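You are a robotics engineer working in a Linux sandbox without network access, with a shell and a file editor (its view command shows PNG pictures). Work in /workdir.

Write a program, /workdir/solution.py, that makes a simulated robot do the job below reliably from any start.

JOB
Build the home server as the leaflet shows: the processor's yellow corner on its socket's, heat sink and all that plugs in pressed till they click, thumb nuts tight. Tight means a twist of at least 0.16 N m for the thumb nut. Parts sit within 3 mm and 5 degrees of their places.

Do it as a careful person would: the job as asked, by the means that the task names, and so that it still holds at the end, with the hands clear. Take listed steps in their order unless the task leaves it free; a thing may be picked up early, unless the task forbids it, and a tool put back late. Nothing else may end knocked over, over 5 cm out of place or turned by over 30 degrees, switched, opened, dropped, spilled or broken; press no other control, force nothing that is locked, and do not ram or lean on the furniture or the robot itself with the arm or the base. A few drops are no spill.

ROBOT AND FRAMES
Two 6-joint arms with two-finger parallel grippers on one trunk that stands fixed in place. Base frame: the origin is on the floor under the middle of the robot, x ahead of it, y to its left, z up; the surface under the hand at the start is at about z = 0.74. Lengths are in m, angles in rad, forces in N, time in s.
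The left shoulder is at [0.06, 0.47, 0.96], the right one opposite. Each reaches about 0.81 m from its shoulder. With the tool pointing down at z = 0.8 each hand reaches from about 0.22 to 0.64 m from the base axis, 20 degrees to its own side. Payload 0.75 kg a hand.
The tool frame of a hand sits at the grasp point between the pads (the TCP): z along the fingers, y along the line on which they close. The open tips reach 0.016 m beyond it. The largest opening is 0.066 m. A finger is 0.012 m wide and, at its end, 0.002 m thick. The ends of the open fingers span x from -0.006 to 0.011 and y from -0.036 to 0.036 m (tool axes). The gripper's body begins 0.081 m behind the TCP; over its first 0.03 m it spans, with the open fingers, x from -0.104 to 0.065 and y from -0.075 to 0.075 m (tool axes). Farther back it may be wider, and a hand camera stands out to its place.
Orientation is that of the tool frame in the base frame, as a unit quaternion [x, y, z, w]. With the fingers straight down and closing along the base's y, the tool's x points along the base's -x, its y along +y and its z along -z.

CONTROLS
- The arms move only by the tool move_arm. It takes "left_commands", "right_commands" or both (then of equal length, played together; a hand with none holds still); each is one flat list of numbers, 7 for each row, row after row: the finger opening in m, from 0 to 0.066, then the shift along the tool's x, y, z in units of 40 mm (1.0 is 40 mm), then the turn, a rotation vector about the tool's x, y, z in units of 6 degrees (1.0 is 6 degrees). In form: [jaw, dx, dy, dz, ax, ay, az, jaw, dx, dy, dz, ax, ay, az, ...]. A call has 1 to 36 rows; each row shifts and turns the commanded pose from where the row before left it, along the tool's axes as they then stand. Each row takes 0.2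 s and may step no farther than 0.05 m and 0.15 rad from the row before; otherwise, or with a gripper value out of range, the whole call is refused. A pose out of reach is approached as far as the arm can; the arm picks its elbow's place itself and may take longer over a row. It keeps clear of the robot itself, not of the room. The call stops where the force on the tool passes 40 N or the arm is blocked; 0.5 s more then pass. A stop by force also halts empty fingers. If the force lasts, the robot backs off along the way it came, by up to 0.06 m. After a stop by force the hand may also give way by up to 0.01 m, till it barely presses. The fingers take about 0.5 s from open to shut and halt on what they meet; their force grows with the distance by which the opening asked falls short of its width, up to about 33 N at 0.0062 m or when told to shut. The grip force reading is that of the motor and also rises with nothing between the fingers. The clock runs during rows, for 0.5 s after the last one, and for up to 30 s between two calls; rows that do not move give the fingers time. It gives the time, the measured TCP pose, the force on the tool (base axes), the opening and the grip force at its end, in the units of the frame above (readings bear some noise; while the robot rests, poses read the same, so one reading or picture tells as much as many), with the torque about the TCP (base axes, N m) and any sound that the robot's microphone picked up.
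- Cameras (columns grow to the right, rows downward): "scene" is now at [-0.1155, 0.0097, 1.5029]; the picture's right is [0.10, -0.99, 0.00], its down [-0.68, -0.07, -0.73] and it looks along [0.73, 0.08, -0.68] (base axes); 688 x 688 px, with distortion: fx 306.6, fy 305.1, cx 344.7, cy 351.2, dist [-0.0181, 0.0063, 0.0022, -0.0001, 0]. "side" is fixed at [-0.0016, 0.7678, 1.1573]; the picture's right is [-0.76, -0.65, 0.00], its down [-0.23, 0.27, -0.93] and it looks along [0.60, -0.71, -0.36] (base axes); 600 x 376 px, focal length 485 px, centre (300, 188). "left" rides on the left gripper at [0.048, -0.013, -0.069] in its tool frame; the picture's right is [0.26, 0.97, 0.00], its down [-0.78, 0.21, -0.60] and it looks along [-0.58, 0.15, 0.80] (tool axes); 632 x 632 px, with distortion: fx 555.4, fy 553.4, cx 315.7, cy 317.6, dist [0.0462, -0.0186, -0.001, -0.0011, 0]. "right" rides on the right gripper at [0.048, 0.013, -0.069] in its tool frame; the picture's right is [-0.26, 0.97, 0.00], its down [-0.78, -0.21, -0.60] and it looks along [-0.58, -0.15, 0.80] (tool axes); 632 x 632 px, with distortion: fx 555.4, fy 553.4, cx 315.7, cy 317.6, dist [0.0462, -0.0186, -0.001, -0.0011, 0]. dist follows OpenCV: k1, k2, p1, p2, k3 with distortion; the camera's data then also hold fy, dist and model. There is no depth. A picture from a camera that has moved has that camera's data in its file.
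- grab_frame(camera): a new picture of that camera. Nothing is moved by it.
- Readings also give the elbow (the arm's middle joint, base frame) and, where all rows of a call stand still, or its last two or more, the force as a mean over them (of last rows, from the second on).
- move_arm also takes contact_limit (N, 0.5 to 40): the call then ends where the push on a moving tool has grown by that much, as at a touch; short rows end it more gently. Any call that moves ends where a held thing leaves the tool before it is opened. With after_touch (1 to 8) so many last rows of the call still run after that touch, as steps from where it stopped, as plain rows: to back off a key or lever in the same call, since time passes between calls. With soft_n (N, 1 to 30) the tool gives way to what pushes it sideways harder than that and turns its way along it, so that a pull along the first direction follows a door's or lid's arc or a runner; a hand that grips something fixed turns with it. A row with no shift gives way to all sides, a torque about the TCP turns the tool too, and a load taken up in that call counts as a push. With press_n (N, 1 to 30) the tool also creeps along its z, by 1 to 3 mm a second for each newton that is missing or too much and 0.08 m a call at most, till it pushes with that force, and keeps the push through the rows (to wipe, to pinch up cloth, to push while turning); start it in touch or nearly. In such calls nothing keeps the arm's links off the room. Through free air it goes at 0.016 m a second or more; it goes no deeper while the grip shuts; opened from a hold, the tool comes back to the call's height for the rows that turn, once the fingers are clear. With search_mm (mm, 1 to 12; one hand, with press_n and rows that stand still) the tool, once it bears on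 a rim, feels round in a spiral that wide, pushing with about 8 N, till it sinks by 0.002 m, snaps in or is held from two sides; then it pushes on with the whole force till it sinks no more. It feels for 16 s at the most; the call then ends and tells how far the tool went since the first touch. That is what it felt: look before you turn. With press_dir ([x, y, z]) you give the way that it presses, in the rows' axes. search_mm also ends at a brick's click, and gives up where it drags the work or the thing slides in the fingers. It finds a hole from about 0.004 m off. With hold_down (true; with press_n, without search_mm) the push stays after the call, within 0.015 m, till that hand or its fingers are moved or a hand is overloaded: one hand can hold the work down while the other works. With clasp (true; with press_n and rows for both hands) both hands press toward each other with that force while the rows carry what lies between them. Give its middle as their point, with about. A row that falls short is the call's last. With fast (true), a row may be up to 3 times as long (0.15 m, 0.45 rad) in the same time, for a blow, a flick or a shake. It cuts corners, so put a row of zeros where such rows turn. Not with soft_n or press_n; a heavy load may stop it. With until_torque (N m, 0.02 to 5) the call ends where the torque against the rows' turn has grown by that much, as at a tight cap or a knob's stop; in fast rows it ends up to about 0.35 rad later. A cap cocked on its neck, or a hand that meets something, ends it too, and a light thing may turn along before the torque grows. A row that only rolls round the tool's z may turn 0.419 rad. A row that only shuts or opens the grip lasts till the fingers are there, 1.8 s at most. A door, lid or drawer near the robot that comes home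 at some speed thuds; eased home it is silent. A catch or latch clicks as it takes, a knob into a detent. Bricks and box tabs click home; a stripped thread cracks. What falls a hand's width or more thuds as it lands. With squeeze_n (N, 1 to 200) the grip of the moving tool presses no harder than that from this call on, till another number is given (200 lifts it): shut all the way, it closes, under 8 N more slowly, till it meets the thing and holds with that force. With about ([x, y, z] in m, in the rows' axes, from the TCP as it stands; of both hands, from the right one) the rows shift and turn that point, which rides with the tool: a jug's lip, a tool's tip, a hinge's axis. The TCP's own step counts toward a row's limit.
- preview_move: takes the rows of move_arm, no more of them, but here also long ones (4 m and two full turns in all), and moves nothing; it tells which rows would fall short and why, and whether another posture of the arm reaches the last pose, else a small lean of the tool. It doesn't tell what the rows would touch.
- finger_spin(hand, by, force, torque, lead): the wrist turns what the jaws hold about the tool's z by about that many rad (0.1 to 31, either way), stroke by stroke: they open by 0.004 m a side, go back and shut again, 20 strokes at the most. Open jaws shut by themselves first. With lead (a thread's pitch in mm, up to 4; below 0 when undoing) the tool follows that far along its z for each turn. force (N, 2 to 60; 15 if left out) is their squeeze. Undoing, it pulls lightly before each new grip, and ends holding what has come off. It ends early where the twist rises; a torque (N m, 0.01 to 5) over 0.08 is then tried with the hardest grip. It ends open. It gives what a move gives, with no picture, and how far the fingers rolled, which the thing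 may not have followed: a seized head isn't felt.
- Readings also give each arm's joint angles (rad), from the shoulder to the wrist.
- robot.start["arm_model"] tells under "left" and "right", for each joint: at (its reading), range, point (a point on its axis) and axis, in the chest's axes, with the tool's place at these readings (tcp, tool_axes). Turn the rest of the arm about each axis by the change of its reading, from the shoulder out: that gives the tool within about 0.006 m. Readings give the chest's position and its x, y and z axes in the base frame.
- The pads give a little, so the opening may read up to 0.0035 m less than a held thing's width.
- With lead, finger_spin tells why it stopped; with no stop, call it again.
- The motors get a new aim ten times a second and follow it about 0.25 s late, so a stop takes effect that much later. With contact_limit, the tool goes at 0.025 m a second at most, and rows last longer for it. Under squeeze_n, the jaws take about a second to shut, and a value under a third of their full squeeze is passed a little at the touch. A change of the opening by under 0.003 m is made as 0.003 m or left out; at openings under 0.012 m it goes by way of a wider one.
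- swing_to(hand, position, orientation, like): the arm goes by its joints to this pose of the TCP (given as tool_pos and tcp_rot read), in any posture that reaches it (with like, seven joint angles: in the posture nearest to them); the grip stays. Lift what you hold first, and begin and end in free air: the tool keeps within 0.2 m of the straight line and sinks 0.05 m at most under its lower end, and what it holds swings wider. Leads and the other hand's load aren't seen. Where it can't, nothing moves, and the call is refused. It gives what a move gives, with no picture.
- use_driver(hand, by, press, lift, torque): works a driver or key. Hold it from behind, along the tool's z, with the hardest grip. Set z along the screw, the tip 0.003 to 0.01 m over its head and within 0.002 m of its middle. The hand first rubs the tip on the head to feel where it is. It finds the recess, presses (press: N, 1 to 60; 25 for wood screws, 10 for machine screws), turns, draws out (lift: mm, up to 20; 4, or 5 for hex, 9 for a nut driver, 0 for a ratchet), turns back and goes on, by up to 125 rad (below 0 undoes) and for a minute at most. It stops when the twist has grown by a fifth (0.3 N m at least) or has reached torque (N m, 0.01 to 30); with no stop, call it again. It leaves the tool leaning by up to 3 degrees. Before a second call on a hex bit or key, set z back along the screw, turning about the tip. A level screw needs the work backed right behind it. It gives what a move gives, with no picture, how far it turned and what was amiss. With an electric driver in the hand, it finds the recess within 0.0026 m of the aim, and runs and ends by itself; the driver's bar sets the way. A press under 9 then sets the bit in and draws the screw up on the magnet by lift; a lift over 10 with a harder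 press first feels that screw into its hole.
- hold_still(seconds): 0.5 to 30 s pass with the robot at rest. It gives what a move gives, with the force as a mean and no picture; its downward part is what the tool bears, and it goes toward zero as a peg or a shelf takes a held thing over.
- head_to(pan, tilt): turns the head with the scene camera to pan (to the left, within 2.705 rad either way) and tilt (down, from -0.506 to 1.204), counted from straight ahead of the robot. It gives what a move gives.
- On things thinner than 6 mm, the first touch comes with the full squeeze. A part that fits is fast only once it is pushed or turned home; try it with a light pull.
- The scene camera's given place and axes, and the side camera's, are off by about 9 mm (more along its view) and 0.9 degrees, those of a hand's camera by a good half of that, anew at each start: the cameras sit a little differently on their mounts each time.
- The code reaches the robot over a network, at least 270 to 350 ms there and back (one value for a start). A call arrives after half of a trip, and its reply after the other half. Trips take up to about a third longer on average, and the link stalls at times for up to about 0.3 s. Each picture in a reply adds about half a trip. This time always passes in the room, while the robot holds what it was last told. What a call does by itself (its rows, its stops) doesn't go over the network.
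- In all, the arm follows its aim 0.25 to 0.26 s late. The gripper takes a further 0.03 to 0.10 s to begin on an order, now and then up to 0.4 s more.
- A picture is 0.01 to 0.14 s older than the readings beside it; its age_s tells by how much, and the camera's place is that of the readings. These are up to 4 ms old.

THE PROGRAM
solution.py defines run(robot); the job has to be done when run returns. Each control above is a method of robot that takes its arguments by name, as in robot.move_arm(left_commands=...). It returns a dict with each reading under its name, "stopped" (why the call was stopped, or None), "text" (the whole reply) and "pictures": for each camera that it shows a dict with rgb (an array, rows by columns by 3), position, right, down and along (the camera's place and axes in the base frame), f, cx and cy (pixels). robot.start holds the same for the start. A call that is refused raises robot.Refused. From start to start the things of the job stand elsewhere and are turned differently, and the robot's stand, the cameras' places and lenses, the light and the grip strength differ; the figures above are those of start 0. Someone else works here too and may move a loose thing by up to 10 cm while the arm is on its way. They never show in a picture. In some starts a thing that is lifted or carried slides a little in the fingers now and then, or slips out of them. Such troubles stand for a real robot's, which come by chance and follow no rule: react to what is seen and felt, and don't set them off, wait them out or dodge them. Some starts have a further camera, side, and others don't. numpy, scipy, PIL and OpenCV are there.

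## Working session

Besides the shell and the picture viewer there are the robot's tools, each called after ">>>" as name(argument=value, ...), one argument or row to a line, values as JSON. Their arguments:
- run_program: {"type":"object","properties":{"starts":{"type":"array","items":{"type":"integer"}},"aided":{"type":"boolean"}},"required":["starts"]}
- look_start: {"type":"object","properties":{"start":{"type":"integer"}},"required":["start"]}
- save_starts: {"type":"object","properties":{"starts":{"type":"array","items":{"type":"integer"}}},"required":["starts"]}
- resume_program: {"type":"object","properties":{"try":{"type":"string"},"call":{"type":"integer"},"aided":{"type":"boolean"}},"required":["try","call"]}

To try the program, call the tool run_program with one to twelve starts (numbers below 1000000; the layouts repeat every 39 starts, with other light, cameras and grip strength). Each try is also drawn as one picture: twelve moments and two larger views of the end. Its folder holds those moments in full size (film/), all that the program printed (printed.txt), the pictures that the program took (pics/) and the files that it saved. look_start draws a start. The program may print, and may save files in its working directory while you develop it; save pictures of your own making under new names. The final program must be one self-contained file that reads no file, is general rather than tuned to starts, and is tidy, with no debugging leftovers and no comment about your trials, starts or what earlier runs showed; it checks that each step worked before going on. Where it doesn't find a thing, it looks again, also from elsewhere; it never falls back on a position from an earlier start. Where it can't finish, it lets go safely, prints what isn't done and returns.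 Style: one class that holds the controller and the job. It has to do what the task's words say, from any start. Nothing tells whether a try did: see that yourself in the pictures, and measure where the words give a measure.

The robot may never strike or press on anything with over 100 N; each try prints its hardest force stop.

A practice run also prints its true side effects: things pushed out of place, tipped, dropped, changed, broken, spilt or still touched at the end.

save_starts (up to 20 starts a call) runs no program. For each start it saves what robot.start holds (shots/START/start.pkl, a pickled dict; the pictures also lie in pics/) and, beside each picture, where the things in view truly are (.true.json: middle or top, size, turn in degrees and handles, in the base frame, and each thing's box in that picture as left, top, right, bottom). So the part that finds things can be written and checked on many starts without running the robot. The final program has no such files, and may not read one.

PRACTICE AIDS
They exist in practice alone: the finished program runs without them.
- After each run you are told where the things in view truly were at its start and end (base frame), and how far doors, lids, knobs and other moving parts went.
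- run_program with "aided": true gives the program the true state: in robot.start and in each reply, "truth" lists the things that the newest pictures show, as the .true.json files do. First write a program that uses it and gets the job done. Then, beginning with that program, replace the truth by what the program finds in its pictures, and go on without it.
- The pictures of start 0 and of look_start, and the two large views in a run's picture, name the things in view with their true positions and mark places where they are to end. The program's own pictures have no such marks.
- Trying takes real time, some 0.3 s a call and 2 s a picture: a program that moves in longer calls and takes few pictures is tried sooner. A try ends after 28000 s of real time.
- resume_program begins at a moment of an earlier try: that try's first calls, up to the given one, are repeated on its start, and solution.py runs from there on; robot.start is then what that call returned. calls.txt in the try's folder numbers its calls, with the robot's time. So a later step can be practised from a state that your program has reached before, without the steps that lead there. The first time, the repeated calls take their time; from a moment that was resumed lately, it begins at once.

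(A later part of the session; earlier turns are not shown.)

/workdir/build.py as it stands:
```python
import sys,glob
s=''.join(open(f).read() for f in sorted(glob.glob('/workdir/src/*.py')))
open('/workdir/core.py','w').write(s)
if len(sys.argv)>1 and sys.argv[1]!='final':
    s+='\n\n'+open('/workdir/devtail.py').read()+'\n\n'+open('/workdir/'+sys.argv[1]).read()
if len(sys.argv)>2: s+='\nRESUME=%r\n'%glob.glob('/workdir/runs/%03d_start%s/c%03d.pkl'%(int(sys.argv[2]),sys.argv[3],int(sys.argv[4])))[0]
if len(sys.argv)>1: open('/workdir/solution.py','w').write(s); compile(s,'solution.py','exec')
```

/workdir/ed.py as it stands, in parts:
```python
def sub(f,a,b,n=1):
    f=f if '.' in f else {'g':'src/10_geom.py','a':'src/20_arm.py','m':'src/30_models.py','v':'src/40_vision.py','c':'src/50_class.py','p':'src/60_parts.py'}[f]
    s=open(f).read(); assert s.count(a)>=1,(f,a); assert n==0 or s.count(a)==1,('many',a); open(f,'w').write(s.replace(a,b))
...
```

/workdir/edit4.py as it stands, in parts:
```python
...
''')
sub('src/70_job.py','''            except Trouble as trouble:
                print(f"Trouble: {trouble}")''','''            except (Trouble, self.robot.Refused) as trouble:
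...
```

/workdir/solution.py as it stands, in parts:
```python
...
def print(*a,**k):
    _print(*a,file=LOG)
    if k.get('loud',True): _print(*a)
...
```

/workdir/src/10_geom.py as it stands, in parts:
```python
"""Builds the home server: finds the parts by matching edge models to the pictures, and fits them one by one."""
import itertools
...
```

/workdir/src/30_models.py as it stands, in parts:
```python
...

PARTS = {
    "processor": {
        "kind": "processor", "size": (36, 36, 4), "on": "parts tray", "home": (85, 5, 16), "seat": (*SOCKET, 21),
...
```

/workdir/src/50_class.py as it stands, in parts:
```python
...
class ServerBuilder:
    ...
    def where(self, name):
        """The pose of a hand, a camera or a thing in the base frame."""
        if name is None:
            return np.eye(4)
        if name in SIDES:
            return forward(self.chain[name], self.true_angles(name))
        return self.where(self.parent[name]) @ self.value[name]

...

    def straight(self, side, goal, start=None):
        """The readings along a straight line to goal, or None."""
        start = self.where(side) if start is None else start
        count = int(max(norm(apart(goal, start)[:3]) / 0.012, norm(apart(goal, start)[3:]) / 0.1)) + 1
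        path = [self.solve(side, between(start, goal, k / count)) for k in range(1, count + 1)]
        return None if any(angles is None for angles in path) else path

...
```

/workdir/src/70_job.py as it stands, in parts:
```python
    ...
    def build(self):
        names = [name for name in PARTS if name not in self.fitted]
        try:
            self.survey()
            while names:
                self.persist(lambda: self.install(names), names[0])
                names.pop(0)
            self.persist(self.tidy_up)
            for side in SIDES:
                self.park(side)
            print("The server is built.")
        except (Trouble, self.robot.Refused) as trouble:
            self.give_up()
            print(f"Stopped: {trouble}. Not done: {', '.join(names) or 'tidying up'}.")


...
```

```bash
cd /workdir && python3 build.py final && cat > lint.py <<'EOF'
import ast,re,collections
s=open('/workdir/solution.py').read(); t=ast.parse(s)
words=collections.Counter(re.findall(r'[A-Za-z_]\w*',s))
for n in ast.walk(t):
    if isinstance(n,ast.FunctionDef):
        if words[n.name]<2 and n.name not in('run','__init__'): print('unused def',n.name)
        loads={x.id for x in ast.walk(n) if isinstance(x,ast.Name) and isinstance(x.ctx,ast.Load)}
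        stores={x.id for x in ast.walk(n) if isinstance(x,ast.Name) and isinstance(x.ctx,ast.Store)}
        args={a.arg for a in n.args.args}
        for v in (stores|args)-loads-{'_','self'}: print('unused in',n.name,v)
for n in t.body:
    if isinstance(n,ast.Assign):
        for x in ast.walk(n.targets[0]):
            if isinstance(x,ast.Name) and words[x.id]<2: print('unused const',x.id)
st={x.attr for x in ast.walk(t) if isinstance(x,ast.Attribute) and isinstance(x.ctx,ast.Store)}
ld={x.attr for x in ast.walk(t) if isinstance(x,ast.Attribute) and isinstance(x.ctx,ast.Load)}
print('attrs never read',st-ld)
# defaults never overridden
defs={n.name:n for n in ast.walk(t) if isinstance(n,ast.FunctionDef)}
calls=collections.defaultdict(list)
for c in ast.walk(t):
    if isinstance(c,ast.Call):
        nm=c.func.attr if isinstance(c.func,ast.Attribute) else getattr(c.func,'id',None)
        calls[nm].append(c)
for nm,d in defs.items():
    a=[x.arg for x in d.args.args if x.arg!='self']; nd=len(d.args.defaults)
    for k in range(len(a)-nd,len(a)):
        if not any(len(c.args)>k or any(isinstance(x,ast.Starred) for x in c.args) or any(w.arg in(a[k],None) for w in c.keywords) for c in calls[nm]): print('default never overridden',nm,a[k])
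print('long',[i+1 for i,l in enumerate(s.split('\n')) if len(l)>120], 'lines',s.count('\n'))
print([l for l in s.split('\n') if re.search(r'open\(|pickle|truth|imwrite|import |print\(',l)])
EOF
python3 lint.py
```

```text
attrs never read set()
default never overridden room_around far
default never overridden seek tries
default never overridden seek keep
default never overridden scan keep
default never overridden straight start
default never overridden back_off by
long [] lines 2140
['import itertools', 'import cv2', 'import numpy as np', 'from scipy.spatial.transform import Rotation', '                print(f"Trouble: {trouble}")', '                print(f"The {side} hand is not yet clear: {trouble}")', '            print("The server is built.")', '            print(f"Stopped: {trouble}. Not done: {\', \'.join(names) or \'tidying up\'}.")']
```

```bash
cd /workdir && cat devtail.py | head -80; cat e10.py
```

```text
import pickle, time, sys, traceback
sys.path.insert(0,'/workdir')
np.set_printoptions(suppress=True,precision=1,linewidth=200)
def mm(v): return np.array2string(np.asarray(v)/UNITS[:len(v)],precision=1,floatmode='fixed').replace('\n','')
LOG=open('dev.txt','w',buffering=1)
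_print=print
def print(*a,**k):
    _print(*a,file=LOG)
    if k.get('loud',True): _print(*a)
class Spy:
    def __init__(s,r): s.r=r; s.start=r.start; s.Refused=r.Refused; s.n=0; s.truth=r.start.get('truth'); s.log=[]; s.t=0; s.spent={}
    def __getattr__(s,k):
        f=getattr(s.r,k)
        def g(**a):
            s.n+=1; t0=time.time(); r=f(**a); s.spent[k]=s.spent.get(k,0)+time.time()-t0
            if r.get('truth'): s.truth=r['truth']
            if 't' in r: s.t=r['t']
            s.last={x:y for x,y in r.items() if x not in('pictures','truth')}
            s.log.append((k,a,s.last))
            if r.get('stopped'): print('   !call',s.n,k,r['stopped'][:130],loud='torque' not in r['stopped'])
            if r.get('heard'): print('   !heard',s.n,str(r['heard'])[:100],loud='snap' not in str(r['heard']))
            return r
        return g
class Dev(ServerBuilder):
    keep=True; quiet=False
    def __init__(s,robot):
        s.np=0; s.t0=time.time(); s.pic=None
        if 'RESUME' in globals() and robot.start['t']>1:
            s.robot=Spy(robot); st,n,s.robot.start=pickle.load(open(RESUME,'rb')); s.__dict__.update(st); s.robot.n=n; s.cache={}; s.note(robot.start)
        else: super().__init__(Spy(robot))
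    def mark(s,tag=''):
        pickle.dump((s.state(),s.robot.n,{k:v for k,v in s.robot.start.items() if k!='pictures'}),open('c%03d.pkl'%s.robot.n,'wb')); s.say('MARK',tag)
    def say(s,*a,loud=False): print('[%d t%.0f r%.0f]'%(s.robot.n,s.robot.t,time.time()-s.t0),*a,loud=loud)
    def state(s): return {k:v for k,v in s.__dict__.items() if k not in('robot','cache','pic','t0','stand_')}
    def look(s,camera):
        pic=super().look(camera); s.np+=1; pic['n']=s.np
        pic['show']=(255*(pic['rgb']/255.)**0.65).astype(np.uint8)
        if s.keep:
            st=s.state(); st['cov']=st['cov'].astype(np.float32); st.pop('stand')
            pickle.dump(({**{k:v for k,v in pic.items() if k not in('show','rgb','hidden')},'jpg':cv2.imencode('.jpg',pic['rgb'],[1,97])[1],'hid':cv2.imencode('.png',pic['hidden'])[1] if 'hidden' in pic else None},st,s.robot.truth),open('p%03d.pkl'%s.np,'wb'))
        cv2.imwrite('o%03d.jpg'%s.np,pic['show'][:,:,::-1],[1,80])
        return pic
    def match(s,pic,name,extra=0.0):
        f=super().match(pic,name,extra)
        if not s.quiet: s.say(' pic',pic['n'],pic['camera'][:5],name,'share %.2f count %d'%(f['share'],f['count']),'move',mm(f['move']))
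        return f
    def accept(s,f):
        super().accept(f); pic=s.pic
        if 'edges' in f:
            for (u,v),h in zip(pixels(pic,carry(f['pose'],f['edges']['points'])),f['hit']): cv2.circle(pic['show'],(int(u*16),int(v*16)),12,(0,255,255) if h>0.4 else (255,0,0),-1,cv2.LINE_AA,4)
            cv2.imwrite('o%03d.jpg'%pic['n'],pic['show'][:,:,::-1],[1,80])
    def see(s,pic,*a,**k): s.pic=pic; return super().see(pic,*a,**k)
    def hunt(s,pic,name,*a,**k):
        s.pic=pic; old=s.where(name) if name in s.value else None; r=super().hunt(pic,name,*a,**k)
        s.say('HUNT',pic['n'],name,r,mm(apart(s.where(name),old)) if r and old is not None else '',loud=bool(r and old is not None and norm(apart(s.where(name),old)[:2])>0.012)); return r
    def hunt_nut(s,pic,name):
        s.pic=pic; s.quiet=True; r=super().hunt_nut(pic,name); s.quiet=False; W=s.where(name)
        s.say('NUT',pic['n'],name,r,s.parent[name],mm(W[:3,3]),'tilt %.0f head %.0f'%(np.arccos(np.clip(W[2,2],-1,1))/DEG,np.arctan2(W[1,2],W[0,2])/DEG)); return r
    def settle(s,side,goal,*a,**k):
        n=s.robot.n; e=apart(goal,s.where(side)); r=super().settle(side,goal,*a,**k)
        s.say(' settle',s.robot.n-n,mm(e),'->',mm(apart(goal,s.where(side))))
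        return r
    def bear(s,side,pose,point,force,**k):
        r=super().bear(side,pose,point,force,**k); force=force[0]
        s.say(' bear',np.asarray(force),'F',np.array(r.get(side+'_mean force')),s.rel(s.held[side]) if s.held[side] else mm(apart(s.where(side),pose)),'gap %.1f'%(s.gap[side]*1e3))
        return r
    def route(s,*a):
        r=super().route(*a)
        if r[0]>0.2: s.say(' TRAVEL risk %.2f'%r[0])
        return r
    def strain(s,side,point,force):
        if point is PINCH: s.say('  haul',side,'pull',force[:2],'F',s.force[side],'gap %.1f'%(s.gap[side]*1e3),'at',mm(carry(s.where(side),PINCH)))
        return super().strain(side,point,force)
    def choose_holds(s,sides,name,path,o):
        c,g=super().choose_holds(sides,name,path,o); s.say('HOLD',name,c,'of',len(path),*['%s %s tilt %.0f'%(x,mm(T[:3,3]),np.arccos(-T[2,2])/DEG) for x,T in g.items()],'goal',mm(path[-1][:2,3]),'%.1f'%(yaw_of(path[-1])/DEG)); return c,g
    def choose_grip(s,side,name,place):
        r=super().choose_grip(side,name,place); s.say('GRIP',side,name,'merit %.2f'%r[0],mm(r[1][:3,3]),'tilt %.0f'%(np.arccos(-r[1][2,2])/DEG),'take %.0f put %.0f'%tuple(np.arccos(np.clip(-(T@r[1])[2,2],-1,1))/DEG for T in (s.where(name),r[3]))); return r
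    def shove(s,name,*goal):
        s.mark('shove '+name); super().shove(name,*goal); s.pos(name)
    def install(s,names):
def experiment(d): d.build()
```

```bash
cd /workdir && python3 - <<'EOF'
from ed import sub
sub('src/50_class.py','''    def straight(self, side, goal, start=None):
        """The readings along a straight line to goal, or None."""
        start = self.where(side) if start is None else start
''','''    def straight(self, side, goal):
        """The readings along a straight line to goal, or None."""
        start = self.where(side)
''')
sub('src/70_job.py','''        names = [name for name in PARTS if name not in self.fitted]
''','''        """Does the whole job, in the leaflet's order."""
        names = list(PARTS)
''')
sub('src/70_job.py','''print(f"Trouble: {trouble}")''','''print(f"Setback: {trouble}.")''')
sub('src/10_geom.py','''"""Builds the home server: finds the parts by matching edge models to the pictures, and fits them one by one."""''',
'''"""Builds the home server with two arms.

The chassis, the trays and the parts are found by matching edge models to the pictures. Each match also refines one
joint estimate of the things' poses and of the arms' and cameras' errors. The chassis is slid into reach, and the parts
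are fitted in the leaflet's order: one hand carries and presses while the other hand's camera watches. Each step is
checked by sight, sound or twist, and is taken up again from a fresh look if it has not worked.
"""''')
sub('src/30_models.py','''PARTS = {
''','''# In the leaflet's order; home is a part's place on its tray, seat its place on the chassis, and entry the height over
# the seat at which it first meets its guides or its post.
PARTS = {
''')
EOF
python3 build.py final && python3 lint.py && sed -n 80,140p devtail.py | grep -n "build\|fitted"
```

```text
attrs never read set()
default never overridden room_around far
default never overridden seek tries
default never overridden seek keep
default never overridden scan keep
default never overridden back_off by
long [] lines 2149
['import itertools', 'import cv2', 'import numpy as np', 'from scipy.spatial.transform import Rotation', '                print(f"Setback: {trouble}.")', '                print(f"The {side} hand is not yet clear: {trouble}")', '            print("The server is built.")', '            print(f"Stopped: {trouble}. Not done: {\', \'.join(names) or \'tidying up\'}.")']
```

>>> run_program(
  starts=[287,288,289,290,291,292,293,294,295,296,297,298],
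  aided=false,
)

```text
start 287: the program ran to its end; ended at 2604 s after 1146 calls; force stops 0; side effects: none; picture: runs/049_start287/film.png
truly, at the start (base frame, m): server chassis middle [0.432, -0.067, 0.81], turned -85.0 degrees; processor middle [0.426, 0.122, 0.758], turned -91.0 degrees; spacer tube middle [0.555, -0.27, 0.803], turned -94.0 degrees; spacer tube middle [0.551, -0.33, 0.803], turned -94.0 degrees; spacer tube middle [0.547, -0.39, 0.803], turned -94.0 degrees; spacer tube middle [0.543, -0.45, 0.803], turned -94.0 degrees; clear cover middle [0.374, -0.416, 0.771], turned -90.0 degrees; heat sink middle [0.329, 0.278, 0.759], turned -91.0 degrees; memory module middle [0.429, 0.302, 0.762], turned -91.0 degrees; memory module middle [0.429, 0.262, 0.762], turned -91.0 degrees; boot stick middle [0.521, 0.12, 0.765], turned -91.0 degrees; network card middle [0.428, 0.222, 0.775], turned -91.0 degrees; controller card middle [0.427, 0.182, 0.777], turned -91.0 degrees; red drive middle [0.523, 0.22, 0.797], turned -91.0 degrees; yellow drive middle [0.524, 0.3, 0.797], turned -91.0 degrees; blue drive middle [0.522, 0.18, 0.797], turned -91.0 degrees
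truly, at the end (base frame, m): server chassis middle [0.359, -0.069, 0.81], turned -90.0 degrees; processor middle [0.319, -0.016, 0.763], turned -90.0 degrees; spacer tube middle [0.442, 0.032, 0.807], turned -5.0 degrees; spacer tube middle [0.44, -0.172, 0.807], turned -17.0 degrees; spacer tube middle [0.278, 0.034, 0.807], turned 1.0 degrees; spacer tube middle [0.276, -0.17, 0.807], turned -18.0 degrees; clear cover middle [0.36, -0.07, 0.879], turned -90.0 degrees; heat sink middle [0.319, -0.016, 0.781], turned -91.0 degrees; memory module middle [0.319, -0.076, 0.774], turned -90.0 degrees; memory module middle [0.319, -0.103, 0.774], turned -90.0 degrees; boot stick middle [0.4, 0.007, 0.777], turned -89.0 degrees; network card middle [0.318, -0.132, 0.787], turned -90.0 degrees; controller card middle [0.399, -0.141, 0.789], turned -90.0 degrees; red drive middle [0.4, -0.024, 0.81], turned -90.0 degrees; yellow drive middle [0.4, -0.052, 0.81], turned -90.0 degrees; blue drive middle [0.4, -0.08, 0.81], turned -90.0 degrees
Setback: the boot stick does not go in.
The server is built.

start 288: the program ran to its end; ended at 2841 s after 1253 calls; force stops 0; side effects: none; picture: runs/049_start288/film.png
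truly, at the start (base frame, m): server chassis middle [0.534, -0.127, 0.81], turned 10.0 degrees; processor middle [0.533, 0.075, 0.758], turned -92.0 degrees; spacer tube middle [0.643, -0.306, 0.803], turned -89.0 degrees; spacer tube middle [0.645, -0.366, 0.803], turned -89.0 degrees; spacer tube middle [0.646, -0.426, 0.803], turned -89.0 degrees; spacer tube middle [0.648, -0.486, 0.803], turned -89.0 degrees; clear cover middle [0.498, -0.399, 0.771], turned -89.0 degrees; heat sink middle [0.439, 0.233, 0.759], turned -92.0 degrees; memory module middle [0.539, 0.255, 0.762], turned -92.0 degrees; memory module middle [0.538, 0.215, 0.762], turned -92.0 degrees; boot stick middle [0.628, 0.072, 0.765], turned -92.0 degrees; network card middle [0.537, 0.175, 0.775], turned -92.0 degrees; controller card middle [0.535, 0.135, 0.777], turned -92.0 degrees; red drive middle [0.632, 0.172, 0.797], turned -92.0 degrees; yellow drive middle [0.634, 0.252, 0.797], turned -92.0 degrees; blue drive middle [0.63, 0.132, 0.797], turned -92.0 degrees
truly, at the end (base frame, m): server chassis middle [0.45, -0.103, 0.81], turned -94.0 degrees; processor middle [0.413, -0.048, 0.763], turned -94.0 degrees; spacer tube middle [0.539, -0.007, 0.807], turned -47.0 degrees; spacer tube middle [0.524, -0.211, 0.807], turned -106.0 degrees; spacer tube middle [0.376, 0.005, 0.807], turned 4.0 degrees; spacer tube middle [0.361, -0.199, 0.807], turned -93.0 degrees; clear cover middle [0.449, -0.103, 0.879], turned -94.0 degrees; heat sink middle [0.414, -0.048, 0.781], turned -94.0 degrees; memory module middle [0.409, -0.108, 0.774], turned -94.0 degrees; memory module middle [0.407, -0.135, 0.774], turned -94.0 degrees; boot stick middle [0.496, -0.03, 0.777], turned -94.0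 degrees; network card middle [0.405, -0.164, 0.787], turned -94.0 degrees; controller card middle [0.485, -0.177, 0.789], turned -94.0 degrees; red drive middle [0.494, -0.061, 0.81], turned -94.0 degrees; yellow drive middle [0.492, -0.089, 0.81], turned -94.0 degrees; blue drive middle [0.49, -0.117, 0.81], turned -94.0 degrees
The server is built.

start 289: the program ran to its end; ended at 2491 s after 1067 calls; force stops 0; side effects: none; picture: runs/049_start289/film.png
truly, at the start (base frame, m): server chassis middle [0.46, -0.017, 0.81], turned -97.0 degrees; processor middle [0.45, 0.17, 0.758], turned -90.0 degrees; spacer tube middle [0.526, -0.214, 0.803], turned -92.0 degrees; spacer tube middle [0.524, -0.274, 0.803], turned -92.0 degrees; spacer tube middle [0.522, -0.334, 0.803], turned -92.0 degrees; spacer tube middle [0.521, -0.394, 0.803], turned -92.0 degrees; clear cover middle [0.333, -0.318, 0.771], turned -104.0 degrees; heat sink middle [0.35, 0.325, 0.759], turned -90.0 degrees; memory module middle [0.45, 0.35, 0.762], turned -90.0 degrees; memory module middle [0.45, 0.31, 0.762], turned -90.0 degrees; boot stick middle [0.545, 0.17, 0.765], turned -90.0 degrees; network card middle [0.45, 0.27, 0.775], turned -90.0 degrees; controller card middle [0.45, 0.23, 0.777], turned -90.0 degrees; red drive middle [0.545, 0.27, 0.797], turned -90.0 degrees; yellow drive middle [0.545, 0.35, 0.797], turned -90.0 degrees; blue drive middle [0.545, 0.23, 0.797], turned -90.0 degrees
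truly, at the end (base frame, m): server chassis middle [0.363, 0.019, 0.81], turned -90.0 degrees; processor middle [0.323, 0.071, 0.763], turned -90.0 degrees; spacer tube middle [0.445, 0.12, 0.807], turned -34.0 degrees; spacer tube middle [0.444, -0.084, 0.807], turned -112.0 degrees; spacer tube middle [0.281, 0.12, 0.807], turned 74.0 degrees; spacer tube middle [0.28, -0.083, 0.807], turned -18.0 degrees; clear cover middle [0.362, 0.018, 0.879], turned 90.0 degrees; heat sink middle [0.323, 0.071, 0.781], turned -90.0 degrees; memory module middle [0.323, 0.011, 0.774], turned -90.0 degrees; memory module middle [0.323, -0.016, 0.774], turned -90.0 degrees; boot stick middle [0.404, 0.094, 0.777], turned -90.0 degrees; network card middle [0.322, -0.045, 0.787], turned -90.0 degrees; controller card middle [0.403, -0.054, 0.789], turned -91.0 degrees; red drive middle [0.404, 0.063, 0.81], turned -90.0 degrees; yellow drive middle [0.404, 0.035, 0.81], turned -90.0 degrees; blue drive middle [0.404, 0.007, 0.81], turned -90.0 degrees
The server is built.

start 290: the program ran to its end; ended at 2757 s after 1120 calls; force stops 0; side effects: none; picture: runs/049_start290/film.png
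truly, at the start (base frame, m): server chassis middle [0.465, -0.07, 0.81], turned -90.0 degrees; processor middle [0.45, 0.12, 0.758], turned -90.0 degrees; spacer tube middle [0.526, -0.248, 0.803], turned -92.0 degrees; spacer tube middle [0.524, -0.308, 0.803], turned -92.0 degrees; spacer tube middle [0.523, -0.368, 0.803], turned -92.0 degrees; spacer tube middle [0.521, -0.428, 0.803], turned -92.0 degrees; clear cover middle [0.376, -0.334, 0.771], turned -92.0 degrees; heat sink middle [0.35, 0.275, 0.759], turned -90.0 degrees; memory module middle [0.45, 0.3, 0.762], turned -90.0 degrees; memory module middle [0.45, 0.26, 0.762], turned -90.0 degrees; boot stick middle [0.545, 0.12, 0.765], turned -90.0 degrees; network card middle [0.45, 0.22, 0.775], turned -90.0 degrees; controller card middle [0.45, 0.18, 0.777], turned -90.0 degrees; red drive middle [0.545, 0.22, 0.797], turned -90.0 degrees; yellow drive middle [0.545, 0.3, 0.797], turned -90.0 degrees; blue drive middle [0.545, 0.18, 0.797], turned -90.0 degrees
truly, at the end (base frame, m): server chassis middle [0.363, -0.047, 0.81], turned -95.0 degrees; processor middle [0.327, 0.009, 0.763], turned -95.0 degrees; spacer tube middle [0.453, 0.048, 0.807], turned -7.0 degrees; spacer tube middle [0.436, -0.155, 0.807], turned -28.0 degrees; spacer tube middle [0.29, 0.062, 0.807], turned 105.0 degrees; spacer tube middle [0.273, -0.142, 0.807], turned -21.0 degrees; clear cover middle [0.364, -0.046, 0.879], turned -95.0 degrees; heat sink middle [0.327, 0.009, 0.781], turned -95.0 degrees; memory module middle [0.322, -0.051, 0.774], turned -95.0 degrees; memory module middle [0.32, -0.078, 0.774], turned -95.0 degrees; boot stick middle [0.41, 0.026, 0.777], turned -95.0 degrees; network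 card middle [0.317, -0.107, 0.787], turned -95.0 degrees; controller card middle [0.397, -0.122, 0.789], turned -95.0 degrees; red drive middle [0.407, -0.005, 0.81], turned -95.0 degrees; yellow drive middle [0.405, -0.033, 0.81], turned -95.0 degrees; blue drive middle [0.403, -0.061, 0.81], turned -95.0 degrees
Setback: the right hand was stopped on its way.
Setback: the left hand was stopped on its way.
The server is built.

start 291: the program ran to its end; ended at 2444 s after 1095 calls; force stops 0; side effects: none; picture: runs/049_start291/film.png
truly, at the start (base frame, m): server chassis middle [0.522, 0.076, 0.81], turned -95.0 degrees; processor middle [0.549, 0.282, 0.758], turned -88.0 degrees; spacer tube middle [0.625, -0.107, 0.803], turned -90.0 degrees; spacer tube middle [0.625, -0.167, 0.803], turned -90.0 degrees; spacer tube middle [0.625, -0.227, 0.803], turned -90.0 degrees; spacer tube middle [0.624, -0.287, 0.803], turned -90.0 degrees; clear cover middle [0.477, -0.196, 0.771], turned -90.0 degrees; heat sink middle [0.444, 0.434, 0.759], turned -88.0 degrees; memory module middle [0.543, 0.462, 0.762], turned -88.0 degrees; memory module middle [0.545, 0.422, 0.762], turned -88.0 degrees; boot stick middle [0.644, 0.285, 0.765], turned -88.0 degrees; network card middle [0.546, 0.382, 0.775], turned -88.0 degrees; controller card middle [0.547, 0.342, 0.777], turned -88.0 degrees; red drive middle [0.641, 0.385, 0.797], turned -88.0 degrees; yellow drive middle [0.638, 0.465, 0.797], turned -88.0 degrees; blue drive middle [0.642, 0.345, 0.797], turned -88.0 degrees
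truly, at the end (base frame, m): server chassis middle [0.447, 0.073, 0.81], turned -88.0 degrees; processor middle [0.406, 0.123, 0.763], turned -88.0 degrees; spacer tube middle [0.526, 0.177, 0.807], turned -13.0 degrees; spacer tube middle [0.531, -0.027, 0.807], turned -115.0 degrees; spacer tube middle [0.362, 0.173, 0.807], turned -15.0 degrees; spacer tube middle [0.367, -0.032, 0.807], turned -87.0 degrees; clear cover middle [0.446, 0.072, 0.879], turned 92.0 degrees; heat sink middle [0.405, 0.124, 0.781], turned -88.0 degrees; memory module middle [0.407, 0.064, 0.774], turned -88.0 degrees; memory module middle [0.407, 0.037, 0.774], turned -88.0 degrees; boot stick middle [0.485, 0.15, 0.778], turned -88.0 degrees; network card middle [0.408, 0.008, 0.787], turned -88.0 degrees; controller card middle [0.489, 0.002, 0.79], turned -89.0 degrees; red drive middle [0.486, 0.119, 0.81], turned -88.0 degrees; yellow drive middle [0.487, 0.091, 0.81], turned -89.0 degrees; blue drive middle [0.488, 0.063, 0.81], turned -89.0 degrees
The server is built.

start 292: the program ran to its end; ended at 2954 s after 1331 calls; force stops 0; side effects: none; picture: runs/049_start292/film.png
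truly, at the start (base frame, m): server chassis middle [0.488, 0.024, 0.81], turned 14.0 degrees; processor middle [0.543, 0.228, 0.758], turned -84.0 degrees; spacer tube middle [0.628, -0.154, 0.803], turned -87.0 degrees; spacer tube middle [0.632, -0.214, 0.803], turned -87.0 degrees; spacer tube middle [0.635, -0.274, 0.803], turned -87.0 degrees; spacer tube middle [0.638, -0.334, 0.803], turned -87.0 degrees; clear cover middle [0.486, -0.252, 0.771], turned -87.0 degrees; heat sink middle [0.426, 0.371, 0.759], turned -84.0 degrees; memory module middle [0.523, 0.407, 0.762], turned -84.0 degrees; memory module middle [0.527, 0.367, 0.762], turned -84.0 degrees; boot stick middle [0.637, 0.239, 0.765], turned -84.0 degrees; network card middle [0.532, 0.328, 0.775], turned -84.0 degrees; controller card middle [0.536, 0.288, 0.777], turned -84.0 degrees; red drive middle [0.626, 0.338, 0.797], turned -84.0 degrees; yellow drive middle [0.617, 0.418, 0.797], turned -84.0 degrees; blue drive middle [0.63, 0.298, 0.797], turned -84.0 degrees
truly, at the end (base frame, m): server chassis middle [0.446, 0.045, 0.81], turned -85.0 degrees; processor middle [0.402, 0.093, 0.763], turned -85.0 degrees; spacer tube middle [0.52, 0.154, 0.807], turned -5.0 degrees; spacer tube middle [0.536, -0.05, 0.807], turned -102.0 degrees; spacer tube middle [0.356, 0.141, 0.807], turned -28.0 degrees; spacer tube middle [0.372, -0.063, 0.807], turned 4.0 degrees; clear cover middle [0.447, 0.045, 0.879], turned -85.0 degrees; heat sink middle [0.402, 0.094, 0.781], turned -86.0 degrees; memory module middle [0.407, 0.034, 0.774], turned -85.0 degrees; memory module middle [0.409, 0.007, 0.774], turned -85.0 degrees; boot stick middle [0.481, 0.124, 0.777], turned -85.0 degrees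; network card middle [0.411, -0.022, 0.787], turned -85.0 degrees; controller card middle [0.493, -0.023, 0.789], turned -85.0 degrees; red drive middle [0.483, 0.093, 0.81], turned -85.0 degrees; yellow drive middle [0.486, 0.066, 0.81], turned -85.0 degrees; blue drive middle [0.488, 0.038, 0.81], turned -85.0 degrees
The server is built.

start 293: the program ran to its end; ended at 2362 s after 1016 calls; force stops 0; side effects: none; picture: runs/049_start293/film.png
truly, at the start (base frame, m): server chassis middle [0.419, 0.035, 0.81], turned 13.0 degrees; processor middle [0.451, 0.224, 0.758], turned -88.0 degrees; spacer tube middle [0.553, -0.155, 0.803], turned -90.0 degrees; spacer tube middle [0.553, -0.215, 0.803], turned -90.0 degrees; spacer tube middle [0.553, -0.275, 0.803], turned -90.0 degrees; spacer tube middle [0.553, -0.335, 0.803], turned -90.0 degrees; clear cover middle [0.36, -0.296, 0.771], turned 92.0 degrees; heat sink middle [0.345, 0.374, 0.759], turned -88.0 degrees; memory module middle [0.444, 0.404, 0.762], turned -88.0 degrees; memory module middle [0.445, 0.364, 0.762], turned -88.0 degrees; boot stick middle [0.546, 0.228, 0.765], turned -88.0 degrees; network card middle [0.447, 0.324, 0.775], turned -88.0 degrees; controller card middle [0.449, 0.284, 0.777], turned -88.0 degrees; red drive middle [0.542, 0.328, 0.797], turned -88.0 degrees; yellow drive middle [0.539, 0.408, 0.797], turned -88.0 degrees; blue drive middle [0.544, 0.288, 0.797], turned -88.0 degrees
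truly, at the end (base frame, m): server chassis middle [0.356, 0.034, 0.81], turned -90.0 degrees; processor middle [0.316, 0.086, 0.763], turned -91.0 degrees; spacer tube middle [0.439, 0.136, 0.807], turned -12.0 degrees; spacer tube middle [0.437, -0.069, 0.807], turned -43.0 degrees; spacer tube middle [0.274, 0.137, 0.807], turned 0.0 degrees; spacer tube middle [0.273, -0.067, 0.807], turned -18.0 degrees; clear cover middle [0.356, 0.034, 0.879], turned 90.0 degrees; heat sink middle [0.316, 0.087, 0.781], turned -90.0 degrees; memory module middle [0.316, 0.027, 0.774], turned -90.0 degrees; memory module middle [0.315, 0.0, 0.774], turned -90.0 degrees; boot stick middle [0.398, 0.11, 0.777], turned -90.0 degrees; network card middle [0.315, -0.029, 0.787], turned -90.0 degrees; controller card middle [0.397, -0.038, 0.79], turned -90.0 degrees; red drive middle [0.397, 0.079, 0.81], turned -90.0 degrees; yellow drive middle [0.397, 0.051, 0.81], turned -90.0 degrees; blue drive middle [0.397, 0.023, 0.81], turned -91.0 degrees
The server is built.

start 294: the program ran to its end; ended at 2620 s after 1130 calls; force stops 0; side effects: none; picture: runs/049_start294/film.png
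truly, at the start (base frame, m): server chassis middle [0.542, 0.078, 0.81], turned -93.0 degrees; processor middle [0.55, 0.28, 0.758], turned -84.0 degrees; spacer tube middle [0.651, -0.114, 0.803], turned -92.0 degrees; spacer tube middle [0.649, -0.174, 0.803], turned -92.0 degrees; spacer tube middle [0.646, -0.234, 0.803], turned -92.0 degrees; spacer tube middle [0.644, -0.294, 0.803], turned -92.0 degrees; clear cover middle [0.5, -0.198, 0.771], turned -92.0 degrees; heat sink middle [0.434, 0.423, 0.759], turned -84.0 degrees; memory module middle [0.531, 0.459, 0.762], turned -84.0 degrees; memory module middle [0.535, 0.419, 0.762], turned -84.0 degrees; boot stick middle [0.644, 0.29, 0.765], turned -84.0 degrees; network card middle [0.539, 0.38, 0.775], turned -84.0 degrees; controller card middle [0.544, 0.34, 0.777], turned -84.0 degrees; red drive middle [0.634, 0.39, 0.797], turned -84.0 degrees; yellow drive middle [0.625, 0.469, 0.797], turned -84.0 degrees; blue drive middle [0.638, 0.35, 0.797], turned -84.0 degrees
truly, at the end (base frame, m): server chassis middle [0.447, 0.066, 0.81], turned -87.0 degrees; processor middle [0.404, 0.115, 0.763], turned -87.0 degrees; spacer tube middle [0.523, 0.173, 0.807], turned -13.0 degrees; spacer tube middle [0.534, -0.032, 0.807], turned -114.0 degrees; spacer tube middle [0.36, 0.163, 0.807], turned -29.0 degrees; spacer tube middle [0.37, -0.041, 0.807], turned -14.0 degrees; clear cover middle [0.447, 0.065, 0.879], turned -87.0 degrees; heat sink middle [0.404, 0.116, 0.781], turned -87.0 degrees; memory module middle [0.407, 0.056, 0.774], turned -87.0 degrees; memory module middle [0.409, 0.029, 0.774], turned -87.0 degrees; boot stick middle [0.483, 0.144, 0.777], turned -87.0 degrees;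 network card middle [0.41, 0.0, 0.787], turned -87.0 degrees; controller card middle [0.491, -0.004, 0.789], turned -87.0 degrees; red drive middle [0.485, 0.113, 0.81], turned -87.0 degrees; yellow drive middle [0.487, 0.085, 0.81], turned -87.0 degrees; blue drive middle [0.488, 0.057, 0.81], turned -87.0 degrees
The server is built.

start 295: the program ran to its end; ended at 2434 s after 1075 calls; force stops 0; side effects: none; picture: runs/049_start295/film.png
truly, at the start (base frame, m): server chassis middle [0.419, 0.032, 0.81], turned -173.0 degrees; processor middle [0.428, 0.233, 0.758], turned -96.0 degrees; spacer tube middle [0.556, -0.153, 0.803], turned -90.0 degrees; spacer tube middle [0.556, -0.213, 0.803], turned -90.0 degrees; spacer tube middle [0.556, -0.273, 0.803], turned -90.0 degrees; spacer tube middle [0.556, -0.333, 0.803], turned -90.0 degrees; clear cover middle [0.408, -0.243, 0.771], turned -90.0 degrees; heat sink middle [0.344, 0.397, 0.759], turned -96.0 degrees; memory module middle [0.446, 0.412, 0.762], turned -96.0 degrees; memory module middle [0.442, 0.372, 0.762], turned -96.0 degrees; boot stick middle [0.522, 0.223, 0.765], turned -96.0 degrees; network card middle [0.438, 0.332, 0.775], turned -96.0 degrees; controller card middle [0.434, 0.292, 0.777], turned -96.0 degrees; red drive middle [0.532, 0.322, 0.797], turned -96.0 degrees; yellow drive middle [0.54, 0.402, 0.797], turned -96.0 degrees; blue drive middle [0.528, 0.283, 0.797], turned -96.0 degrees
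truly, at the end (base frame, m): server chassis middle [0.362, 0.034, 0.81], turned -89.0 degrees; processor middle [0.322, 0.085, 0.763], turned -89.0 degrees; spacer tube middle [0.443, 0.138, 0.807], turned -29.0 degrees; spacer tube middle [0.446, -0.067, 0.807], turned -58.0 degrees; spacer tube middle [0.279, 0.135, 0.807], turned -105.0 degrees; spacer tube middle [0.282, -0.069, 0.807], turned -16.0 degrees; clear cover middle [0.362, 0.034, 0.879], turned -89.0 degrees; heat sink middle [0.322, 0.086, 0.781], turned -89.0 degrees; memory module middle [0.322, 0.026, 0.774], turned -89.0 degrees; memory module middle [0.323, -0.001, 0.774], turned -89.0 degrees; boot stick middle [0.402, 0.111, 0.777], turned -88.0 degrees; network card middle [0.323, -0.03, 0.787], turned -89.0 degrees; controller card middle [0.404, -0.037, 0.789], turned -89.0 degrees; red drive middle [0.403, 0.08, 0.81], turned -89.0 degrees; yellow drive middle [0.403, 0.052, 0.81], turned -89.0 degrees; blue drive middle [0.404, 0.024, 0.81], turned -89.0 degrees
Setback: the grey drive has not clicked.
The server is built.

start 296: the program ran to its end; ended at 2555 s after 978 calls; force stops 0; side effects: none; picture: runs/049_start296/film.png
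truly, at the start (base frame, m): server chassis middle [0.517, 0.072, 0.81], turned -94.0 degrees; processor middle [0.492, 0.277, 0.758], turned -87.0 degrees; spacer tube middle [0.603, -0.105, 0.803], turned -90.0 degrees; spacer tube middle [0.603, -0.165, 0.803], turned -90.0 degrees; spacer tube middle [0.603, -0.225, 0.803], turned -90.0 degrees; spacer tube middle [0.603, -0.285, 0.803], turned -90.0 degrees; clear cover middle [0.455, -0.195, 0.771], turned -90.0 degrees; heat sink middle [0.384, 0.427, 0.759], turned -87.0 degrees; memory module middle [0.483, 0.457, 0.762], turned -87.0 degrees; memory module middle [0.485, 0.417, 0.762], turned -87.0 degrees; boot stick middle [0.587, 0.281, 0.765], turned -87.0 degrees; network card middle [0.487, 0.377, 0.775], turned -87.0 degrees; controller card middle [0.489, 0.337, 0.777], turned -87.0 degrees; red drive middle [0.582, 0.381, 0.797], turned -87.0 degrees; yellow drive middle [0.578, 0.461, 0.797], turned -87.0 degrees; blue drive middle [0.584, 0.341, 0.797], turned -87.0 degrees
truly, at the end (base frame, m): server chassis middle [0.395, 0.014, 0.81], turned -90.0 degrees; processor middle [0.355, 0.067, 0.763], turned -90.0 degrees; spacer tube middle [0.478, 0.116, 0.807], turned -44.0 degrees; spacer tube middle [0.477, -0.088, 0.807], turned -114.0 degrees; spacer tube middle [0.314, 0.117, 0.807], turned 60.0 degrees; spacer tube middle [0.313, -0.088, 0.807], turned -18.0 degrees; clear cover middle [0.396, 0.015, 0.879], turned 90.0 degrees; heat sink middle [0.355, 0.067, 0.781], turned -90.0 degrees; memory module middle [0.355, 0.007, 0.774], turned -90.0 degrees; memory module middle [0.355, -0.02, 0.774], turned -90.0 degrees; boot stick middle [0.436, 0.09, 0.777], turned -90.0 degrees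; network card middle [0.355, -0.049, 0.787], turned -90.0 degrees; controller card middle [0.436, -0.058, 0.789], turned -90.0 degrees; red drive middle [0.436, 0.059, 0.81], turned -90.0 degrees; yellow drive middle [0.436, 0.031, 0.81], turned -90.0 degrees; blue drive middle [0.436, 0.003, 0.81], turned -90.0 degrees
Setback: the fingers missed the far right thumb nut.
Setback: the far right thumb nut is not to be found.
Setback: the far right thumb nut is not to be found.
Setback: the far right thumb nut is not to be found.
Setback: the far right thumb nut is not to be found.
Setback: the far right thumb nut is not to be found.
Setback: the far right thumb nut is not to be found.
Setback: the far right thumb nut is not to be found.
Setback: the far right thumb nut is not to be found.
Stopped: the far right thumb nut could not be fitted. Not done: far right thumb nut, near right thumb nut, near left thumb nut, far left thumb nut.

start 297: the program ran to its end; ended at 2515 s after 1031 calls; force stops 0; side effects: none; picture: runs/049_start297/film.png
truly, at the start (base frame, m): server chassis middle [0.472, 0.078, 0.81], turned -95.0 degrees; processor middle [0.491, 0.272, 0.758], turned -87.0 degrees; spacer tube middle [0.601, -0.12, 0.803], turned -94.0 degrees; spacer tube middle [0.596, -0.18, 0.803], turned -94.0 degrees; spacer tube middle [0.591, -0.24, 0.803], turned -94.0 degrees; spacer tube middle [0.587, -0.299, 0.803], turned -94.0 degrees; clear cover middle [0.419, -0.236, 0.771], turned -174.0 degrees; heat sink middle [0.382, 0.421, 0.759], turned -87.0 degrees; memory module middle [0.48, 0.451, 0.762], turned -87.0 degrees; memory module middle [0.483, 0.412, 0.762], turned -87.0 degrees; boot stick middle [0.586, 0.277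, 0.765], turned -87.0 degrees; network card middle [0.485, 0.372, 0.775], turned -87.0 degrees; controller card middle [0.487, 0.332, 0.777], turned -87.0 degrees; red drive middle [0.58, 0.377, 0.797], turned -87.0 degrees; yellow drive middle [0.575, 0.457, 0.797], turned -87.0 degrees; blue drive middle [0.582, 0.337, 0.797], turned -87.0 degrees
truly, at the end (base frame, m): server chassis middle [0.388, 0.084, 0.81], turned -95.0 degrees; processor middle [0.352, 0.139, 0.763], turned -95.0 degrees; spacer tube middle [0.478, 0.179, 0.807], turned -48.0 degrees; spacer tube middle [0.462, -0.024, 0.807], turned -77.0 degrees; spacer tube middle [0.314, 0.192, 0.807], turned 69.0 degrees; spacer tube middle [0.298, -0.012, 0.807], turned -23.0 degrees; clear cover middle [0.388, 0.084, 0.879], turned -95.0 degrees; heat sink middle [0.352, 0.139, 0.781], turned -95.0 degrees; memory module middle [0.348, 0.079, 0.774], turned -95.0 degrees; memory module middle [0.345, 0.052, 0.774], turned -95.0 degrees; boot stick middle [0.435, 0.156, 0.777], turned -95.0 degrees; network card middle [0.343, 0.023, 0.787], turned -94.0 degrees; controller card middle [0.423, 0.009, 0.789], turned -94.0 degrees; red drive middle [0.432, 0.126, 0.81], turned -94.0 degrees; yellow drive middle [0.43, 0.098, 0.81], turned -95.0 degrees; blue drive middle [0.428, 0.07, 0.81], turned -95.0 degrees
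The server is built.

start 298: the program ran to its end; ended at 2644 s after 1163 calls; force stops 0; side effects: none; picture: runs/049_start298/film.png
truly, at the start (base frame, m): server chassis middle [0.415, -0.024, 0.81], turned -178.0 degrees; processor middle [0.436, 0.171, 0.758], turned -88.0 degrees; spacer tube middle [0.545, -0.189, 0.803], turned -90.0 degrees; spacer tube middle [0.545, -0.249, 0.803], turned -90.0 degrees; spacer tube middle [0.546, -0.309, 0.803], turned -90.0 degrees; spacer tube middle [0.546, -0.369, 0.803], turned -90.0 degrees; clear cover middle [0.362, -0.305, 0.771], turned 177.0 degrees; heat sink middle [0.33, 0.322, 0.759], turned -88.0 degrees; memory module middle [0.429, 0.351, 0.762], turned -88.0 degrees; memory module middle [0.431, 0.311, 0.762], turned -88.0 degrees; boot stick middle [0.531, 0.175, 0.765], turned -88.0 degrees; network card middle [0.432, 0.271, 0.775], turned -88.0 degrees; controller card middle [0.434, 0.231, 0.777], turned -88.0 degrees; red drive middle [0.527, 0.275, 0.797], turned -88.0 degrees; yellow drive middle [0.524, 0.355, 0.797], turned -88.0 degrees; blue drive middle [0.529, 0.235, 0.797], turned -88.0 degrees
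truly, at the end (base frame, m): server chassis middle [0.355, -0.003, 0.81], turned -95.0 degrees; processor middle [0.319, 0.053, 0.763], turned -95.0 degrees; spacer tube middle [0.445, 0.092, 0.807], turned -18.0 degrees; spacer tube middle [0.427, -0.112, 0.807], turned -35.0 degrees; spacer tube middle [0.283, 0.106, 0.807], turned -76.0 degrees; spacer tube middle [0.264, -0.097, 0.807], turned -23.0 degrees; clear cover middle [0.354, -0.004, 0.879], turned 85.0 degrees; heat sink middle [0.32, 0.053, 0.781], turned -95.0 degrees; memory module middle [0.314, -0.007, 0.774], turned -95.0 degrees; memory module middle [0.312, -0.034, 0.774], turned -95.0 degrees; boot stick middle [0.402, 0.069, 0.777], turned -95.0 degrees; network card middle [0.309, -0.063, 0.787], turned -95.0 degrees; controller card middle [0.389, -0.078, 0.789], turned -95.0 degrees; red drive middle [0.4, 0.038, 0.81], turned -95.0 degrees; yellow drive middle [0.397, 0.011, 0.81], turned -95.0 degrees; blue drive middle [0.395, -0.017, 0.81], turned -95.0 degrees
The server is built.
```

```bash
cd /workdir && cp -r src old/src_049 && cp solution.py old/solution_049.py && ls runs/049_start296 runs/049_start296/film && ls runs/049_start296/pics | wc -l && ls runs/049_start296/pics | tail -130 | grep png | tr '\n' ' '; echo; cat runs/049_start296/printed.txt; grep -n "" runs/049_start296/calls.txt | sed -n '770,860p' | cut -c1-170
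```

```text
runs/049_start296:
calls.txt
film
film.png
pics
printed.txt
solution.py

runs/049_start296/film:
00_0s.png
01_98s.png
02_161s.png
03_316s.png
04_600s.png
05_920s.png
06_1078s.png
07_1415s.png
08_1811s.png
09_2185s.png
10_2300s.png
11_2555s.png
514
833_left.png 835_left.png 838_right.png 841_right.png 844_left.png 847_left.png 850_right.png 852_right.png 856_left.png 858_left.png 860_left.png 865_scene.png 867_left.png 869_left.png 871_left.png 873_left.png 876_right.png 878_right.png 881_left.png 883_left.png 886_right.png 888_right.png 891_left.png 894_left.png 896_left.png 901_scene.png 903_left.png 905_left.png 907_left.png 909_left.png 912_right.png 914_right.png 917_left.png 919_left.png 922_right.png 924_right.png 927_left.png 929_left.png 931_left.png 937_scene.png 939_left.png 941_left.png 943_left.png 945_left.png 948_right.png 950_right.png 953_left.png 955_left.png 958_right.png 960_right.png 963_left.png 965_left.png 967_left.png 972_scene.png 974_left.png 976_left.png 978_left.png 980_left.png 983_right.png 985_right.png 988_left.png 990_left.png 993_right.png 995_right.png 998_left.png 
Setback: the fingers missed the far right thumb nut.
Setback: the far right thumb nut is not to be found.
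Setback: the far right thumb nut is not to be found.
Setback: the far right thumb nut is not to be found.
Setback: the far right thumb nut is not to be found.
Setback: the far right thumb nut is not to be found.
Setback: the far right thumb nut is not to be found.
Setback: the far right thumb nut is not to be found.
Setback: the far right thumb nut is not to be found.
Stopped: the far right thumb nut could not be fitted. Not done: far right thumb nut, near right thumb nut, near left thumb nut, far left thumb nut.
770:770 1834.3 s grab_frame
771:771 1837.3 s move_arm
772:772 1837.7 s grab_frame
773:773 1855.0 s move_arm
774:774 1855.3 s grab_frame
775:775 1858.6 s move_arm
776:776 1861.8 s move_arm
777:777 1862.2 s grab_frame
778:778 1866.1 s move_arm
779:779 1868.9 s move_arm
780:780 1869.3 s grab_frame
781:781 1877.9 s move_arm
782:782 1880.8 s move_arm
783:783 1881.2 s grab_frame
784:784 1884.1 s move_arm
785:785 1887.0 s move_arm
786:786 1887.3 s grab_frame
787:787 1892.3 s move_arm
788:788 1895.1 s move_arm
789:789 1895.5 s grab_frame
790:790 1903.1 s move_arm
791:791 1903.5 s grab_frame
792:792 1906.4 s move_arm
793:793 1909.2 s move_arm
794:794 1909.6 s grab_frame
795:795 1913.8 s move_arm
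796:796 1914.1 s grab_frame
797:797 1925.9 s move_arm
798:798 1926.3 s grab_frame
799:799 1933.7 s move_arm
800:800 1935.8 s move_arm
801:801 1937.2 s move_arm
802:802 1941.5 s move_arm
803:803 1941.8 s grab_frame
804:804 1945.9 s move_arm
805:805 1946.3 s grab_frame
806:806 1963.4 s move_arm
807:807 1963.8 s grab_frame
808:808 1966.7 s move_arm
809:809 1967.1 s grab_frame
810:810 1984.9 s move_arm
811:811 1985.3 s grab_frame
812:812 1988.6 s move_arm
813:813 1991.8 s move_arm
814:814 1992.1 s grab_frame
815:815 1996.4 s move_arm
816:816 1996.7 s grab_frame
817:817 2005.4 s move_arm
818:818 2008.2 s move_arm
819:819 2008.5 s grab_frame
820:820 2012.5 s move_arm
821:821 2012.9 s grab_frame
822:822 2020.1 s move_arm
823:823 2022.9 s move_arm
824:824 2023.3 s grab_frame
825:825 2035.6 s move_arm
826:826 2036.0 s grab_frame
827:827 2038.9 s move_arm
828:828 2041.6 s move_arm
829:829 2042.0 s grab_frame
830:830 2046.2 s move_arm
831:831 2046.5 s grab_frame
832:832 2059.1 s move_arm
833:833 2059.4 s grab_frame
834:834 2063.9 s move_arm
835:835 2066.0 s move_arm
836:836 2067.3 s move_arm
837:837 2071.6 s move_arm
838:838 2072.0 s grab_frame
839:839 2076.0 s move_arm
840:840 2076.3 s grab_frame
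841:841 2095.3 s move_arm
842:842 2095.7 s grab_frame
843:843 2098.9 s move_arm
844:844 2099.2 s grab_frame
845:845 2105.7 s move_arm
846:846 2106.1 s grab_frame
847:847 2109.5 s move_arm
848:848 2112.7 s move_arm
849:849 2113.0 s grab_frame
850:850 2116.4 s move_arm
851:851 2116.8 s grab_frame
852:852 2122.4 s move_arm
853:853 2125.2 s move_arm
854:854 2125.5 s grab_frame
855:855 2135.9 s move_arm
856:856 2136.3 s grab_frame
857:857 2141.7 s move_arm
858:858 2144.5 s move_arm
859:859 2144.8 s grab_frame
860:860 2157.0 s move_arm
```

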